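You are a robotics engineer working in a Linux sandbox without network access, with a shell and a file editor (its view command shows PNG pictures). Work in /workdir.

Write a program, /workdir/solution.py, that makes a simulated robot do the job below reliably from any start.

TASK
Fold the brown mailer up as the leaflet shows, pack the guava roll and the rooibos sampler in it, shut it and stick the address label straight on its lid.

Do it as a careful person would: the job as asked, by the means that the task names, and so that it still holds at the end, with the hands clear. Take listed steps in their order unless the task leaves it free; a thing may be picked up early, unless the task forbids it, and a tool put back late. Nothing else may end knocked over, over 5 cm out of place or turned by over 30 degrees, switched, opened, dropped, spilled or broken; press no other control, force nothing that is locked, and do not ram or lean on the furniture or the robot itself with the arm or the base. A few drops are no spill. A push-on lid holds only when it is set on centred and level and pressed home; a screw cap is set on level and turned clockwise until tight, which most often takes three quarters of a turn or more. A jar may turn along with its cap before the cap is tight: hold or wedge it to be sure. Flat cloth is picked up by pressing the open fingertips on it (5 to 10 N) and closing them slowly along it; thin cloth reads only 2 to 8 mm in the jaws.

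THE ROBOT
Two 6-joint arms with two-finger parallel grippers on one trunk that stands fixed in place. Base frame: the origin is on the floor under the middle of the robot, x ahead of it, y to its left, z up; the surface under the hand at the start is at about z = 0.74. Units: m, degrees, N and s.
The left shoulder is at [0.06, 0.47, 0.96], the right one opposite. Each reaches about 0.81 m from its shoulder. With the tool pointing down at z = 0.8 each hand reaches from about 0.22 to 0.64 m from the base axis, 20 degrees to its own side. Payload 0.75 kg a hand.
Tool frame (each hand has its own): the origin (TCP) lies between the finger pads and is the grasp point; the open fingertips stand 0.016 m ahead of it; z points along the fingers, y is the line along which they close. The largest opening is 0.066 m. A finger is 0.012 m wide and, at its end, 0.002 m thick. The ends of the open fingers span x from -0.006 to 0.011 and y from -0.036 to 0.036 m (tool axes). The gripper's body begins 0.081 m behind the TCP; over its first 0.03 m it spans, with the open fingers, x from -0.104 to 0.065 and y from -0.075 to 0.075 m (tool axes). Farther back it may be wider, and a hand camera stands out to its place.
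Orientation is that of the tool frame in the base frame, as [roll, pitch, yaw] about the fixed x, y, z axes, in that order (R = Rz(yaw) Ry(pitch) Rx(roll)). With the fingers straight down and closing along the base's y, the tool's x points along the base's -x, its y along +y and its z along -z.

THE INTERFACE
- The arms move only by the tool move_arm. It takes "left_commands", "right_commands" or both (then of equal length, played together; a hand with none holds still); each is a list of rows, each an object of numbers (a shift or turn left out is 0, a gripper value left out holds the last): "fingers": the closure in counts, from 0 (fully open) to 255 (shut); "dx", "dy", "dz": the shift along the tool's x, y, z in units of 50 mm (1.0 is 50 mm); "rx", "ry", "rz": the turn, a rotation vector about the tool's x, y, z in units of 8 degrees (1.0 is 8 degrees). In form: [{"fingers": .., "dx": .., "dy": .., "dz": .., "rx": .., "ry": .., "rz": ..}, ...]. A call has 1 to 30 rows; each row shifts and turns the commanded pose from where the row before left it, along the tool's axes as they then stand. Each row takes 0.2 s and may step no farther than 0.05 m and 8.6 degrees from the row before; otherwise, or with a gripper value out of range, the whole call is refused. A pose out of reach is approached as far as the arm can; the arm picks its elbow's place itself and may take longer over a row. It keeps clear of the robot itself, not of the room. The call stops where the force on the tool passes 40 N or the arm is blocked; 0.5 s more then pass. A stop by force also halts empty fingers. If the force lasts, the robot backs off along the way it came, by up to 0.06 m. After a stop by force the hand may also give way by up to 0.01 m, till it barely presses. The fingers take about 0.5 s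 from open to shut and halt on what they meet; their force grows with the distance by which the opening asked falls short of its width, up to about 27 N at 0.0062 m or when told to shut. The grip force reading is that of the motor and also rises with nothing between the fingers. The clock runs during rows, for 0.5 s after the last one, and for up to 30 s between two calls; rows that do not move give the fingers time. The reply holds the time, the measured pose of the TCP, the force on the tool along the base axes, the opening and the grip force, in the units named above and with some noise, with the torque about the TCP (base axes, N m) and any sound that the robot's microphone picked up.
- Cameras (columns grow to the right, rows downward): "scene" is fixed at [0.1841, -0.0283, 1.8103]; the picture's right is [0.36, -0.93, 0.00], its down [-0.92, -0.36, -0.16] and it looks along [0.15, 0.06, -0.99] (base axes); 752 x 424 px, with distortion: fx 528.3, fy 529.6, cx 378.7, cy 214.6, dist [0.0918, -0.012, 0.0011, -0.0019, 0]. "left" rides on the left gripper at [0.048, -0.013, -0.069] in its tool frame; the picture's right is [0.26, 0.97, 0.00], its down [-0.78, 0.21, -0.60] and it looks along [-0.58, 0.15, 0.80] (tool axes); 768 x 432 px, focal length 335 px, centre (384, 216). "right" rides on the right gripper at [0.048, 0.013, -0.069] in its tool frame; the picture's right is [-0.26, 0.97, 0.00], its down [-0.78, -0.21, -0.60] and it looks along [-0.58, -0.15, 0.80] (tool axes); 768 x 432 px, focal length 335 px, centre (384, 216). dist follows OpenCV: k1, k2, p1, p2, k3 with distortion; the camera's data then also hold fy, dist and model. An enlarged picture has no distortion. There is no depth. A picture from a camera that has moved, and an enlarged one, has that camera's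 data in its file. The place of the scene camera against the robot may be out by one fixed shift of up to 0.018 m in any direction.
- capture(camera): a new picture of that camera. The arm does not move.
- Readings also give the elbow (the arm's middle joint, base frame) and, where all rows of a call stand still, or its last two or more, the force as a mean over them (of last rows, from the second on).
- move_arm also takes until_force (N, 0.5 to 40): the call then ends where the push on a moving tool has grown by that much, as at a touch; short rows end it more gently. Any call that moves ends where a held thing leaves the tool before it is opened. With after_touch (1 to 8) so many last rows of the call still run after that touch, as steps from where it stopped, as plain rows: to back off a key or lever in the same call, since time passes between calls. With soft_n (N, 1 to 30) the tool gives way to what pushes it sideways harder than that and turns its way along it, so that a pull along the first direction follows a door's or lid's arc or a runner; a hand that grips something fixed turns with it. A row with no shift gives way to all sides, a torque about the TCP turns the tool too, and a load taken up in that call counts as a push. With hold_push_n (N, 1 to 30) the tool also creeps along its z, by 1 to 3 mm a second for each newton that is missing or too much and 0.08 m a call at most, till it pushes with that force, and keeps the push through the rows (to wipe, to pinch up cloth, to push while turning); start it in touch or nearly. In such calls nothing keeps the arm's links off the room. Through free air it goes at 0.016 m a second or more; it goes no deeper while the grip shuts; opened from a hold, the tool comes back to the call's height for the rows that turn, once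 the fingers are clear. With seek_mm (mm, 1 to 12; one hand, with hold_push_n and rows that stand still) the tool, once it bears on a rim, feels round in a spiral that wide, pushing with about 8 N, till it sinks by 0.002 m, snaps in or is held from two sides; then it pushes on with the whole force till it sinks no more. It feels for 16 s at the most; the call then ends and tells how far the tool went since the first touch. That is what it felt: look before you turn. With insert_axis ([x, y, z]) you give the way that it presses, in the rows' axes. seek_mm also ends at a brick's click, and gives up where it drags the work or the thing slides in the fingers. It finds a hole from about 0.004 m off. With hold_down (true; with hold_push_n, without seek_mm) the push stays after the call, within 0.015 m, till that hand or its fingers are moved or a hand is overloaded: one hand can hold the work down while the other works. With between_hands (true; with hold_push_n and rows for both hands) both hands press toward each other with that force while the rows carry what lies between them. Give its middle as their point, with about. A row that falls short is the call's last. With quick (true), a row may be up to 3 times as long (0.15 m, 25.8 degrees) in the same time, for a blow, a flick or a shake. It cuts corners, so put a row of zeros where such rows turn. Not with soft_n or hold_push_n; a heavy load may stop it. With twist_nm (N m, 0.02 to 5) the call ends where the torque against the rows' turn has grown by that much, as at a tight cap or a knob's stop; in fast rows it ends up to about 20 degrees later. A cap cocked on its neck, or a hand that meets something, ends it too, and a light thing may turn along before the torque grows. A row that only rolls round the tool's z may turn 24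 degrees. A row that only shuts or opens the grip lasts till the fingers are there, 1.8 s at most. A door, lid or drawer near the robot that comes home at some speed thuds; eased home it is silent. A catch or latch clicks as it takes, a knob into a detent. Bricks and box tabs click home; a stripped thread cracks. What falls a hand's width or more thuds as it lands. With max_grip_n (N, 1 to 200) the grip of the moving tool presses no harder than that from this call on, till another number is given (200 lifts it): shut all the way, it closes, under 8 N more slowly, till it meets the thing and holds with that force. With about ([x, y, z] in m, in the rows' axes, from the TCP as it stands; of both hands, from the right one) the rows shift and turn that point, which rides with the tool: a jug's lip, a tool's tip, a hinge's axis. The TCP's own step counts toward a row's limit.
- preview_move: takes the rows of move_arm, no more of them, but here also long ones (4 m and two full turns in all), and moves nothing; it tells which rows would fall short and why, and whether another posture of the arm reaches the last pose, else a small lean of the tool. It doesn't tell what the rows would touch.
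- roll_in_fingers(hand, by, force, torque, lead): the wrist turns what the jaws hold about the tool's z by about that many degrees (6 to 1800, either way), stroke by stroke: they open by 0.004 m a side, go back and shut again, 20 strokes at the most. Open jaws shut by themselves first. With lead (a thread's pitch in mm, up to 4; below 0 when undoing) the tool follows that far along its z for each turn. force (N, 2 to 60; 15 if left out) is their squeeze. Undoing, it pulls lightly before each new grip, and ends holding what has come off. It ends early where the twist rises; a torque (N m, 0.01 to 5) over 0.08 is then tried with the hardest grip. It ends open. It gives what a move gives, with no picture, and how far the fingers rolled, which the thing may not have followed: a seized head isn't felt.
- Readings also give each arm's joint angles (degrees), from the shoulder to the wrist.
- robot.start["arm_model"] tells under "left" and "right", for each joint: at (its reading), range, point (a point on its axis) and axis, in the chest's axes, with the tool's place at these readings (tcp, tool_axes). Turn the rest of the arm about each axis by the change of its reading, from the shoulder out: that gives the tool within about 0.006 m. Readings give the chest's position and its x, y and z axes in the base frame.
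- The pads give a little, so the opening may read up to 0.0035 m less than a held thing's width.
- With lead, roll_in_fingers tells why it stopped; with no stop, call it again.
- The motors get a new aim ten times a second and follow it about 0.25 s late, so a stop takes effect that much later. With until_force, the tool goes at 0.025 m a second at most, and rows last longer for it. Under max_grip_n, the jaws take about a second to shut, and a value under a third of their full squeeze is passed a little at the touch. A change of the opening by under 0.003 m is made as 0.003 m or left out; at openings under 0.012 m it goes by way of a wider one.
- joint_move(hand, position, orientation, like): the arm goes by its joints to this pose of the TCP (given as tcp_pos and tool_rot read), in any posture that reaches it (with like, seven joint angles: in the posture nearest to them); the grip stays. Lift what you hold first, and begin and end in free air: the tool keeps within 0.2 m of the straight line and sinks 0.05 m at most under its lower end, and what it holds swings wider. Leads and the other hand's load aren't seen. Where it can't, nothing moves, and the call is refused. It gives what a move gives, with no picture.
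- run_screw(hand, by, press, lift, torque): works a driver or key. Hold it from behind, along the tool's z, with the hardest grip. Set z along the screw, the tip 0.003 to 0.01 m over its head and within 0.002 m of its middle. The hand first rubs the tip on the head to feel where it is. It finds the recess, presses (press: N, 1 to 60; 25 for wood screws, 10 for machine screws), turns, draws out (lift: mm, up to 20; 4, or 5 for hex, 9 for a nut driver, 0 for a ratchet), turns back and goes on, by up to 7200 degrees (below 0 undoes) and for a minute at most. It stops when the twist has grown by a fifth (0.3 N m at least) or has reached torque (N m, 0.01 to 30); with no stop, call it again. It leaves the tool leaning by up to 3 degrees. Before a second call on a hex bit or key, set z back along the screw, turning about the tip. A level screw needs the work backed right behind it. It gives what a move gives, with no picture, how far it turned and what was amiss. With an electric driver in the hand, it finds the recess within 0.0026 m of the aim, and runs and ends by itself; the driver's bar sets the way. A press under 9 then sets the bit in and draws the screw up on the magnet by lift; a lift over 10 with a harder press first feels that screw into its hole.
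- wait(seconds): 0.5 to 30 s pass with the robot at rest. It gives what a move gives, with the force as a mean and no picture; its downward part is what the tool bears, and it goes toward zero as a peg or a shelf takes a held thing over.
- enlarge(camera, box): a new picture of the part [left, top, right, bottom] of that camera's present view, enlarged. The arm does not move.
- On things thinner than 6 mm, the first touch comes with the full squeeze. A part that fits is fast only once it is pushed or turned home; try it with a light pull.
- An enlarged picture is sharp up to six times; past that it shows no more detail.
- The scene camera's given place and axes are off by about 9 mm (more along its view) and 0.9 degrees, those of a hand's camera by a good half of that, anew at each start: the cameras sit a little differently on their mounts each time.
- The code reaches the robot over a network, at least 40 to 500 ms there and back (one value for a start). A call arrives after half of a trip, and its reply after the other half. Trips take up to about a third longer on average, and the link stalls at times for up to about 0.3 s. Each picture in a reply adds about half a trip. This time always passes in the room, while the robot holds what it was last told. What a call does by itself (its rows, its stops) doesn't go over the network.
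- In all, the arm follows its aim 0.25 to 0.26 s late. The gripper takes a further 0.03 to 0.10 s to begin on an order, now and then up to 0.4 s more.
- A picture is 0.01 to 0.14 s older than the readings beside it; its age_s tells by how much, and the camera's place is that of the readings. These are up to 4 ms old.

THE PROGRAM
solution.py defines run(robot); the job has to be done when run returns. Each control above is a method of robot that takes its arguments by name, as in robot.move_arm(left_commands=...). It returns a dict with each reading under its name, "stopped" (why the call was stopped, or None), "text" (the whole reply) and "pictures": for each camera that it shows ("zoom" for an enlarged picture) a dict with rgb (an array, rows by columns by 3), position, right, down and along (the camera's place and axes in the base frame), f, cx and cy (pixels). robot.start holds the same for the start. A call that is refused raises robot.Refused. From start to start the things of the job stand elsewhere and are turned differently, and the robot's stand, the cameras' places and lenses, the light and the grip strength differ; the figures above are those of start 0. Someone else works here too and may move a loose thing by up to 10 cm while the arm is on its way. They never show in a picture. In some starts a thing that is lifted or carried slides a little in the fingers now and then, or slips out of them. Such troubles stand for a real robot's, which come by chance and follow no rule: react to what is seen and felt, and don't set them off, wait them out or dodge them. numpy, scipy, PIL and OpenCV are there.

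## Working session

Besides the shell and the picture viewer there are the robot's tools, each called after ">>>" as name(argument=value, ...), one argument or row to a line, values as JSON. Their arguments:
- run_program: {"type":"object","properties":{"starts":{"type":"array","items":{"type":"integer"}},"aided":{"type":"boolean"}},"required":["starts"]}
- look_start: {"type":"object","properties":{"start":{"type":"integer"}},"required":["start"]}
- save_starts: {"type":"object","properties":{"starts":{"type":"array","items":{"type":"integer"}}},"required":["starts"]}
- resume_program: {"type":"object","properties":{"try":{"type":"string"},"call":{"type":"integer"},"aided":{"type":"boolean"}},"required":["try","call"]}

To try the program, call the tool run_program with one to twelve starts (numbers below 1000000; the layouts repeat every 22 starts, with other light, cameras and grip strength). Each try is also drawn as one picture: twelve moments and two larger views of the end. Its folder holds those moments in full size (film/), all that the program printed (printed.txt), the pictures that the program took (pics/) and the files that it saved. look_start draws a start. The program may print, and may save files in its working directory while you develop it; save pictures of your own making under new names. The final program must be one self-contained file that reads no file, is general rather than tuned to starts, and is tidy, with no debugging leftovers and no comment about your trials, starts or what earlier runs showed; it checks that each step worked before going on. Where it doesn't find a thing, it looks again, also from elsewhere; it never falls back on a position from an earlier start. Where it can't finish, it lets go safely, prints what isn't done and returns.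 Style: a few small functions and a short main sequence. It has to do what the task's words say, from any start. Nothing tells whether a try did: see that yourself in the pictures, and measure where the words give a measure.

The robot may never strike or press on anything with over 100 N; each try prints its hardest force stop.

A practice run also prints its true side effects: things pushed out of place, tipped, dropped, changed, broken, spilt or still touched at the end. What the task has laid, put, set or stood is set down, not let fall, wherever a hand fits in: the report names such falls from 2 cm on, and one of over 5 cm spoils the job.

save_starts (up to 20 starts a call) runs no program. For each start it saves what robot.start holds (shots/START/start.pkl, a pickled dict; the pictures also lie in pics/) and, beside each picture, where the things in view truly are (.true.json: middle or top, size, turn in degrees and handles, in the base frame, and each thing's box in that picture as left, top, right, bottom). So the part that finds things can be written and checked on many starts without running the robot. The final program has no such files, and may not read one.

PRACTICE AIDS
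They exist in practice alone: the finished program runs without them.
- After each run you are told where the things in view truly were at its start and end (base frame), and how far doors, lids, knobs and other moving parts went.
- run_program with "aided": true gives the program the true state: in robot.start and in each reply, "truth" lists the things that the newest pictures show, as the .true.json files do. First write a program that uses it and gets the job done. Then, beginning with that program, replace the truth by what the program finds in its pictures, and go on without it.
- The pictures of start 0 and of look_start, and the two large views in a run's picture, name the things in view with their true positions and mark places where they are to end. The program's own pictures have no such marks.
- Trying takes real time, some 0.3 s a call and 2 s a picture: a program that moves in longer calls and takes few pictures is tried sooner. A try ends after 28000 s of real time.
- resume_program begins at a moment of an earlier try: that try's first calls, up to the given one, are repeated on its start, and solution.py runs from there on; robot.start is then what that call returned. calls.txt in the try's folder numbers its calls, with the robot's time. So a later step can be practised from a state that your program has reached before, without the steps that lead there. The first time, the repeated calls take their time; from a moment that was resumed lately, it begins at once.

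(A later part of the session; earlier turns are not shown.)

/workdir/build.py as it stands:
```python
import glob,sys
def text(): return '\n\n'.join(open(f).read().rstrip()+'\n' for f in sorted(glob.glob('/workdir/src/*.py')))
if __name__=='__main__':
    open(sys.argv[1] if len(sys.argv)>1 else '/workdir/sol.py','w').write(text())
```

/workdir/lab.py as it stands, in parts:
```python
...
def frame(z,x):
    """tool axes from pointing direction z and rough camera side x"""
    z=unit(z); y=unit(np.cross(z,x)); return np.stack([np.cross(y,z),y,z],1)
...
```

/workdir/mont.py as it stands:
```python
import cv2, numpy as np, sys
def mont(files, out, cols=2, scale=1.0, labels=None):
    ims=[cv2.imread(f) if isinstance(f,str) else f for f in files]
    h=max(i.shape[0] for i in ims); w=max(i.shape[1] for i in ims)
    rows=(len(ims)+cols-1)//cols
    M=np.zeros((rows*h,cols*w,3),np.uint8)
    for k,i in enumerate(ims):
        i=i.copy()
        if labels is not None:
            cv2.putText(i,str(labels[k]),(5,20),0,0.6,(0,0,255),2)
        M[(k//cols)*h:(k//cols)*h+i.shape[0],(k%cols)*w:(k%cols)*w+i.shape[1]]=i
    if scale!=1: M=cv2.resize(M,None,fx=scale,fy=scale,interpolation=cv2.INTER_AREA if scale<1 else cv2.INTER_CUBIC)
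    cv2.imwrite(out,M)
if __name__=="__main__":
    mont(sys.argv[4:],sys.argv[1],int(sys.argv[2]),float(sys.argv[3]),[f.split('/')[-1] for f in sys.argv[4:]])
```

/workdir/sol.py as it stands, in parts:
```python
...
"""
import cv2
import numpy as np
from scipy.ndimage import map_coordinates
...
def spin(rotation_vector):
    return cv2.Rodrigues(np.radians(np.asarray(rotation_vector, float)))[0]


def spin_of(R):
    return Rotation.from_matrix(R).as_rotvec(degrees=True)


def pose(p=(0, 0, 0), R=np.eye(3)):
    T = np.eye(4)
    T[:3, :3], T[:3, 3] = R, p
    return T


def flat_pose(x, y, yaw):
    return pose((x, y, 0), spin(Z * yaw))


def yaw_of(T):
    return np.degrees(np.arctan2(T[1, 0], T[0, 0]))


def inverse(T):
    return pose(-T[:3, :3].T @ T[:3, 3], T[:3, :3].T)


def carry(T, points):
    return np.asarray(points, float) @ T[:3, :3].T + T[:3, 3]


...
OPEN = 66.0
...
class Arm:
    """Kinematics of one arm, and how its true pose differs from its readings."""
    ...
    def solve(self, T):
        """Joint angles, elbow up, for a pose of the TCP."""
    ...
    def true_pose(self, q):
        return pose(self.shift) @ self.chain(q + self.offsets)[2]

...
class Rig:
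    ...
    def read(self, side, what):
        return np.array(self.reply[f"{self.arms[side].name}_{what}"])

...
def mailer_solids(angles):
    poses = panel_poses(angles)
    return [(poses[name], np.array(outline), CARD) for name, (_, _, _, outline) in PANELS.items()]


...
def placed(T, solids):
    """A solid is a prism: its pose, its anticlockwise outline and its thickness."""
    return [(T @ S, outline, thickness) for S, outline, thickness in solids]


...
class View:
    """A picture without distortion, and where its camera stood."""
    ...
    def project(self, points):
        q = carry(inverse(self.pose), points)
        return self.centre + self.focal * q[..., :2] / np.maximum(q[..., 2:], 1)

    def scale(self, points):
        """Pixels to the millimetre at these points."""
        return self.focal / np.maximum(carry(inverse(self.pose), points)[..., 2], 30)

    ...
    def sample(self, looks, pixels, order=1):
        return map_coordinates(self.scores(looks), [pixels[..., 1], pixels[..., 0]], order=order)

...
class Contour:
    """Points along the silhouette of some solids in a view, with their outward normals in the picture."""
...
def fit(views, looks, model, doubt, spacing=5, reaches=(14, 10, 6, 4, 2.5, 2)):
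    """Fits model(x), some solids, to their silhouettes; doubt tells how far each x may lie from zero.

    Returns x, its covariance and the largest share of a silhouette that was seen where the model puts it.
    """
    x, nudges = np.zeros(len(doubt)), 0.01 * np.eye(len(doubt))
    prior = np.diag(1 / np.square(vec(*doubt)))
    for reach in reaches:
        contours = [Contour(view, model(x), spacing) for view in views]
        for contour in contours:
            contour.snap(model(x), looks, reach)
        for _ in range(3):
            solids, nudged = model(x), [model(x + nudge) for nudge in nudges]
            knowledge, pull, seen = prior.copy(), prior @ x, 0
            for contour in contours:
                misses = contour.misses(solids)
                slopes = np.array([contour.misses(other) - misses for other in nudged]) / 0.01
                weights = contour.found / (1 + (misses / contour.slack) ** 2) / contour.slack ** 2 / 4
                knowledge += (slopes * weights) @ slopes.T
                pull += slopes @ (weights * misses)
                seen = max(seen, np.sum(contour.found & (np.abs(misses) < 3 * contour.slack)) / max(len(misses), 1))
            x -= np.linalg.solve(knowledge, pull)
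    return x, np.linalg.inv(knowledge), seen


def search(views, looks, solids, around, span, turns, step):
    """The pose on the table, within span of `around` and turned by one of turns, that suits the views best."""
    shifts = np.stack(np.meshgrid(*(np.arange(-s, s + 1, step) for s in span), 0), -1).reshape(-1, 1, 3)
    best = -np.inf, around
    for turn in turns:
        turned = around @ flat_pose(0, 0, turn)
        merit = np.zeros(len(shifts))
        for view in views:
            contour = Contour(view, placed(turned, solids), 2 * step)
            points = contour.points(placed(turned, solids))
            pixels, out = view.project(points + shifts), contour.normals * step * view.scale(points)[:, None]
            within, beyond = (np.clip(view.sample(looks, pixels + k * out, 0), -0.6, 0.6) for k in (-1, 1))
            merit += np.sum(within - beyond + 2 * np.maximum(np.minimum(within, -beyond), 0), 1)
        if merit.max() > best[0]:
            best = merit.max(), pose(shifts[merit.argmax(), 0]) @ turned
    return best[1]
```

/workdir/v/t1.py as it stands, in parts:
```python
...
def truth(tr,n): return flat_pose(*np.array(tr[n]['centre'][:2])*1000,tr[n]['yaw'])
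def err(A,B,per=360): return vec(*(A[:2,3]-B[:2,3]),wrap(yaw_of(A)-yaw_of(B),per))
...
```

View /workdir/v/last.png

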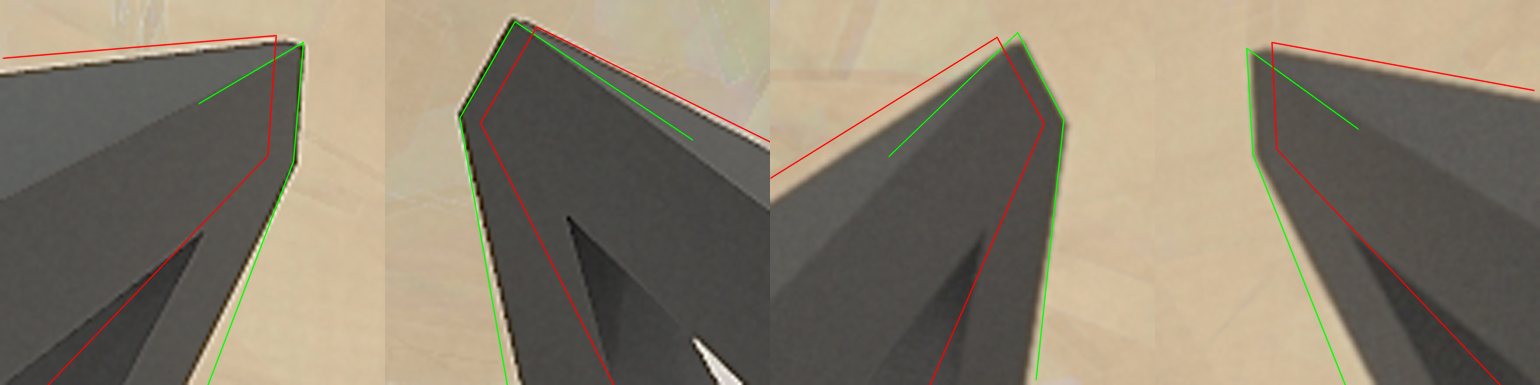

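```bash
cd /workdir && python - <<'E'
s=open('src/d_seeing.py').read()
a=s.index('def search(')
s=s[:a]+'''def search(views, parts, around, span, turns, step):
    """The pose on the table, within span of `around` and turned by one of turns, that suits the views best.

    Each part of the thing is given as its looks and its solids.
    """
    shifts = np.stack(np.meshgrid(*(np.arange(-s, s + 1, step) for s in span), 0), -1).reshape(-1, 1, 3)
    best = -np.inf, around
    for turn in turns:
        turned = around @ flat_pose(0, 0, turn)
        merit = np.zeros(len(shifts))
        for view, (looks, solids) in product(views, parts):
            contour = Contour(view, placed(turned, solids), 2 * step)
            points = contour.points(placed(turned, solids))
            pixels, out = view.project(points + shifts), contour.normals * step * view.scale(points)[:, None]
            within, beyond = (np.clip(view.sample(looks, pixels + k * out, 0), -0.6, 0.6) for k in (-1, 1))
            merit += np.sum(within - beyond + 2 * np.maximum(np.minimum(within, -beyond), 0), 1)
        if merit.max() > best[0]:
            best = merit.max(), pose(shifts[merit.argmax(), 0]) @ turned
    return best[1]
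'''
open('src/d_seeing.py','w').write(s)
s=open('src/a_geometry.py').read()
s=s.replace('import cv2\n','from itertools import product\n\nimport cv2\n')
s=s.replace('''def yaw_of(T):''','''def nudge(x):
    """The pose given by a shift and a rotation vector."""
    return pose(x[:3], spin(x[3:6]))


def nudge_of(T):
    return np.r_[T[:3, 3], spin_of(T[:3, :3])]


def yaw_of(T):''')
open('src/a_geometry.py','w').write(s)
s=open('src/d_seeing.py').read()
s=s.replace('x, nudges = np.zeros(len(doubt)), 0.01 * np.eye(len(doubt))','x, probes = np.zeros(len(doubt)), 0.01 * np.eye(len(doubt))').replace('[model(x + nudge) for nudge in nudges]','[model(x + probe) for probe in probes]')
open('src/d_seeing.py','w').write(s)
E
cat > src/e_calibration.py <<'E'
# ---------------------------------------------------------------- calibration

BLANK = mailer_solids({})


def finger_solids(low=-0.8, high=9.3, widen=6.5, thick=1.3, slope=20.5):
    """The inner and outer faces of the ends of the open fingers, in the tool's frame."""
    outline = np.array([(low - widen, -25), (high + widen, -25), (high, 0), (low, 0)])
    return [(pose((0, s * (OPEN / 2 + out), 15.5), spin(X * (90 + s * lean))), outline, 0)
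            for s in (-1, 1) for out, lean in ((0, 0), (thick, slope))]


def sight_camera(views, looks, solids, at, doubt, **options):
    """The pose of the camera of these views against solids seen near `at`, and its covariance."""
    camera = views[0].pose
    x, covariance, seen = fit(views, looks, lambda x: placed(camera @ inverse(camera @ nudge(x)) @ at, solids),
                              np.repeat(doubt, 3), **options)
    return inverse(at) @ camera @ nudge(x), covariance, seen


def sight_fingers(views, mount):
    """Where a hand's camera sits, judged by the fingertips that all its pictures show."""
    view = copy(views[0])
    view.rgb, view.pose, view.scored = np.percentile([v.rgb for v in views], 65, axis=0), mount, {}
    at = search([view], [(dark_looks, finger_solids())], np.eye(4), (16, 16), [0], 1.5)
    return sight_camera([view], dark_looks, finger_solids(), at, (15, 3), spacing=1, reaches=(4, 3, 2, 1, 0.5))


def weigh(covariance, shift, turn):
    """Whitens a pose's error, allowing for so much that is not modelled."""
    return np.linalg.inv(np.linalg.cholesky(covariance + np.diag(np.repeat([shift, turn], 3) ** 2)))


def adjust(arms, told_mounts, fingers, sightings, blank):
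    """Sets the arms' errors so as to explain all sightings of the blank; returns its pose and each misfit.

    A sighting is an arm's side, its joint readings, its camera's pose against the blank and that pose's weight.
    """
    doubt = np.r_[30, 30, 3, np.tile(np.repeat([1.2, 2.5, 2, 6, 1], 3), 2)]

    def misfits(x):
        for (side, arm), own in zip(arms.items(), x[3:].reshape(2, 15)):
            arm.offsets, arm.shift, arm.mount = own[:6], own[6:9], told_mounts[side] @ nudge(own[9:])
        return [weight @ nudge_of(inverse(blank @ flat_pose(*x[:3]) @ camera) @ arms[s].true_pose(q) @ arms[s].mount)
                for s, q, camera, weight in sightings]

    def residuals(x):
        views = [r / (1 + r @ r / 30) ** 0.4 for r in misfits(x)]
        tips = [weigh(spread, 0.15, 0.02) @ nudge_of(inverse(mount) @ arms[s].mount)
                for s, (mount, spread, _) in fingers.items()]
        return np.hstack(views + tips + [x / doubt])

    x = least_squares(residuals, np.zeros(33), x_scale=doubt, ftol=1e-5).x
    return blank @ flat_pose(*x[:3]), np.linalg.norm(misfits(x), axis=1)
E
sed -i 's/^from itertools import product/from copy import copy\nfrom itertools import product/' src/a_geometry.py
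cat > v/t3.py <<'E'
from t1 import *
def cal(s,skip=(),verbose=True):
    S=pickle.load(open(f'/workdir/runs/057_start{s}/shots.pkl','rb')); v=View(S[2]['pic']); tr=S[1]['truth']
    B=search([v],[(card_looks,BLANK)],flat_pose(340,0,-90),(140,250),range(-70,71,4),10); B=B@flat_pose(*fit([v],card_looks,lambda x:placed(B@flat_pose(*x),BLANK),(20,20,8))[0])
    arms={k:Arm(k) for k in(-1,1)}; D={k:[x for x in S if x['cam']==arms[k].name] for k in arms}; V={k:[View(x['pic']) for x in D[k]] for k in arms}
    told={k:inverse(D[k][0]['read'])@V[k][0].pose for k in arms}; F={k:sight_fingers(V[k],told[k]) for k in arms}
    for k in arms: arms[k].mount=F[k][0]
    for rnd in range(2):
        G=[]; seen=[]
        for k in arms:
            for i,(x,v) in enumerate(zip(D[k],V[k])):
                if i in skip: continue
                q=arms[k].solve(x['read']); v.pose=arms[k].true_pose(q)@arms[k].mount
                at=B if rnd else search([v],[(card_looks,BLANK)],B,(70,70),range(-9,10,3),7)
                C,cov,sh=sight_camera([v],card_looks,BLANK,at,(12,4),**({'reaches':(5,3,2,1.5)} if rnd else {})); seen.append(sh)
                if sh>.12: G.append((k,q,C,weigh(cov,.4,.12)))
        B,m=adjust(arms,told,F,G,B)
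    if verbose:
        print(s,err(B,truth(tr,'brown mailer')),'seen',(np.array(seen)*100).astype(int),'\n  mis',m)
        for k in arms: print('  ',arms[k].offsets,arms[k].shift,nudge_of(inverse(told[k])@arms[k].mount),'tips',carry(F[k][0]@inverse(arms[k].mount),[(4,33,15),(4,-33,15)]).ravel()-[4,33,15,4,-33,15],round(F[k][2],2))
    return arms,B,G,F,V
if __name__=='__main__':
  for s in(21,17,44,5,9,11,2): t=time.time(); cal(s)
  print(time.time()-t)
E
python build.py sol.py; cd v; python t3.py
```

```text
21 [ 0.4  2.1 -0.3] seen [67 47 38 50 35 64 45 55 67 55 38 56 37 64 48 54] 
  mis [2.3 2.8 3.4 1.8 1.8 2.6 2.3 1.  1.  2.5 2.8 2.1 0.9 3.8 2.4 1.5]
   [ 1.1  0.2  0.  -3.8 -0.4 -1. ] [-0.1 -0.9  0.4] [-3.  -1.4 -1.3 -0.3 -0.5  0.2] tips [-0.  -0.3 -0.5 -1.8 -0.2  1.9] 0.52
   [ 0.4  0.1  0.  -1.1 -0.5 -3.1] [0.1 0.9 1.2] [-3.2 -6.  -6.5 -0.4 -0.1  0.7] tips [-0.9  0.1  0.4 -0.3  0.1 -0.4] 0.45
17 [-1.2  1.2  0.5] seen [76 47 41 59 30 66 45 65 46 44 40 37 25 31 22 51] 
  mis [1.6 2.5 2.1 1.6 1.7 2.1 2.1 1.2 1.4 1.7 1.3 4.  0.7 2.1 1.8 1.4]
   [ 0.5  0.3  0.1 -3.1  0.8  0.1] [ 0.1 -2.3  2.2] [-3.4 -2.9 -6.7  0.2 -0.1 -0.2] tips [-0.3 -0.1 -0.3 -1.  -0.1  0.7] 0.46
   [ 1.1  0.1  0.1 -3.2 -0.2  3.8] [-0.1  2.3  0.3] [-1.8 -1.3 -7.9 -0.8 -0.1  0.6] tips [-0.8  0.   0.3 -0.3  0.  -0.4] 0.48
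44 [-3.9  1.1  0.2] seen [46 41 42 34 33 35 31 50 70 45 40 58 22 59 46 73] 
  mis [1.3 4.5 1.6 1.9 1.5 2.1 1.7 1.3 1.4 3.5 2.6 0.5 1.2 3.2 1.4 1.4]
   [-0.8 -0.3  0.3  2.1  1.4 -2.4] [0.5 1.3 0.4] [ 2.3 -1.3  3.2 -0.6  0.1 -0.4] tips [-0.4 -0.1 -0.5 -1.1 -0.1  0.6] 0.47
   [ 1.9  0.5 -0.6 -3.8 -0.2 -1.2] [-0.5 -1.3  0.9] [-6.5 -2.  -2.2 -0.3  0.2  0.3] tips [-1.2  0.3  0.7 -0.2  0.3 -0.5] 0.47
5 [ 0.1 -5.4  0.1] seen [74 39 28 52 28 66 43 67 38 43 15 34 29 24 27 35] 
  mis [2.5 4.  2.1 1.5 1.9 7.5 4.3 2.  1.6 4.5 1.1 2.3 2.5 4.9 3.9 2.3]
   [-1.4 -0.2 -0.4  6.3 -1.   1.8] [0.1 5.5 1.7] [ 3.6  3.4 -0.1 -0.1 -0.3 -0.3] tips [-0.7 -0.2 -0.2 -1.3 -0.1  0.9] 0.41
   [-1.  -0.5  0.   3.   0.3 -1.1] [-0.1 -5.5  0.2] [-6.   3.3 -7.1 -0.5 -0.1  0.3] tips [-1.3  0.2  0.6 -0.5  0.2 -0.5] 0.46
9 [-3.3 -1.7 -0.1] seen [52 37 24 39 23 39 32 44 60 46 40 47 23 57 55 55] 
  mis [1.5 2.8 1.1 2.7 3.  2.4 3.4 2.1 0.4 2.7 2.9 1.7 2.  2.9 1.1 0.9]
   [-0.2 -0.   0.5  0.3  0.5 -2.6] [ 0.3 -0.8  1.4] [-0.5  0.9 -0.2 -0.1 -0.  -0.1] tips [-0.1 -0.4 -0.7 -1.5 -0.3  1.4] 0.48
   [ 1.4  0.4 -0.3 -4.7  1.1 -2.4] [-0.3  0.8  0.6] [-1.1  0.6 -4.6 -0.6 -0.7 -0.1] tips [-0.8  0.1  0.3 -0.3  0.1 -0.4] 0.47
11 [-10.4  -2.9  -1.2] seen [77 54 43 57 40 72 38 64 43 47 36 36 21 26 28 44] 
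  mis [ 1.1  2.2  3.   2.3  1.1  5.3  1.9  1.8  2.2 11.4  7.6  8.1  4.2  7.6  4.   2.3]
   [ 0.9  0.1  0.  -0.5  0.5  1.4] [-0.4  1.5  1.9] [-0.4  0.6 -3.  -0.4  0.6  0.2] tips [-0.5 -0.1 -0.1 -1.  -0.   0.6] 0.46
   [-1.6 -0.3  0.5  4.9  2.2  0.1] [ 0.4 -1.5 -5.1] [ 1.9  2.7  3.2 -0.6 -0.7  1.1] tips [-2.2  1.2  1.2  0.   1.4 -1.9] 0.43
2 [-3.3  0.2  0.2] seen [65 44 38 56 38 57 40 66 62 43 29 46 33 33 35 66] 
  mis [2.  4.2 2.4 0.8 1.3 5.1 2.1 2.5 1.7 2.6 1.3 3.9 1.2 3.3 1.5 1.6]
   [-0.8 -0.  -0.2  2.   2.   2.2] [0.2 1.8 1.9] [-4.4 -2.9 -2.1  0.1  0.1 -0.6] tips [-0.3 -0.2 -0.4 -1.6 -0.1  1.3] 0.49
   [ 0.3 -0.3  0.3  0.6 -0.5 -3.3] [-0.2 -1.8 -0. ] [-2.2  0.9  5.5 -0.3  0.2 -0.1] tips [-1.6  0.3  1.5 -0.1  0.4 -0.8] 0.47
7.353014945983887
```

```bash
cd /workdir; ls; ls src v; wc -l src/*.py *.py v/*.py
```

```text
__pycache__
an1.py
an2.py
build.py
cal21.pkl
calib1.py
calib2.py
calib3.py
check.py
ck
d.sh
dev.py
devh.py
dry.py
lab.py
model.py
mont.py
ops.py
opt.py
pics
plot.py
runs
shots
sol.py
solution.py
src
start0
v
src:
a_geometry.py
b_arms.py
c_mailer.py
d_seeing.py
e_calibration.py

v:
a.png
b.png
c1.py
hand.png
hand.py
l1.py
l2.py
last.png
lay.py
m0.png
m1.png
m2.png
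o1.py
o2.py
s_back.py
s_close.py
s_ears.py
s_front.py
s_label.py
s_pack.py
s_side.py
s_survey.py
t1.py
t2.py
t3.py
   123 src/a_geometry.py
   191 src/b_arms.py
    61 src/c_mailer.py
   167 src/d_seeing.py
    54 src/e_calibration.py
    13 an1.py
    13 an2.py
     4 build.py
    26 calib1.py
    44 calib2.py
    26 calib3.py
    61 check.py
    53 dev.py
    86 devh.py
    57 dry.py
   121 lab.py
    68 model.py
    15 mont.py
    99 ops.py
    35 opt.py
    14 plot.py
   604 sol.py
    31 solution.py
    20 v/c1.py
    18 v/hand.py
    18 v/l1.py
    16 v/l2.py
     8 v/lay.py
    20 v/o1.py
    22 v/o2.py
    21 v/s_back.py
    19 v/s_close.py
    19 v/s_ears.py
    20 v/s_front.py
    17 v/s_label.py
    21 v/s_pack.py
    27 v/s_side.py
    31 v/s_survey.py
    19 v/t1.py
    11 v/t2.py
    24 v/t3.py
  2317 total
```

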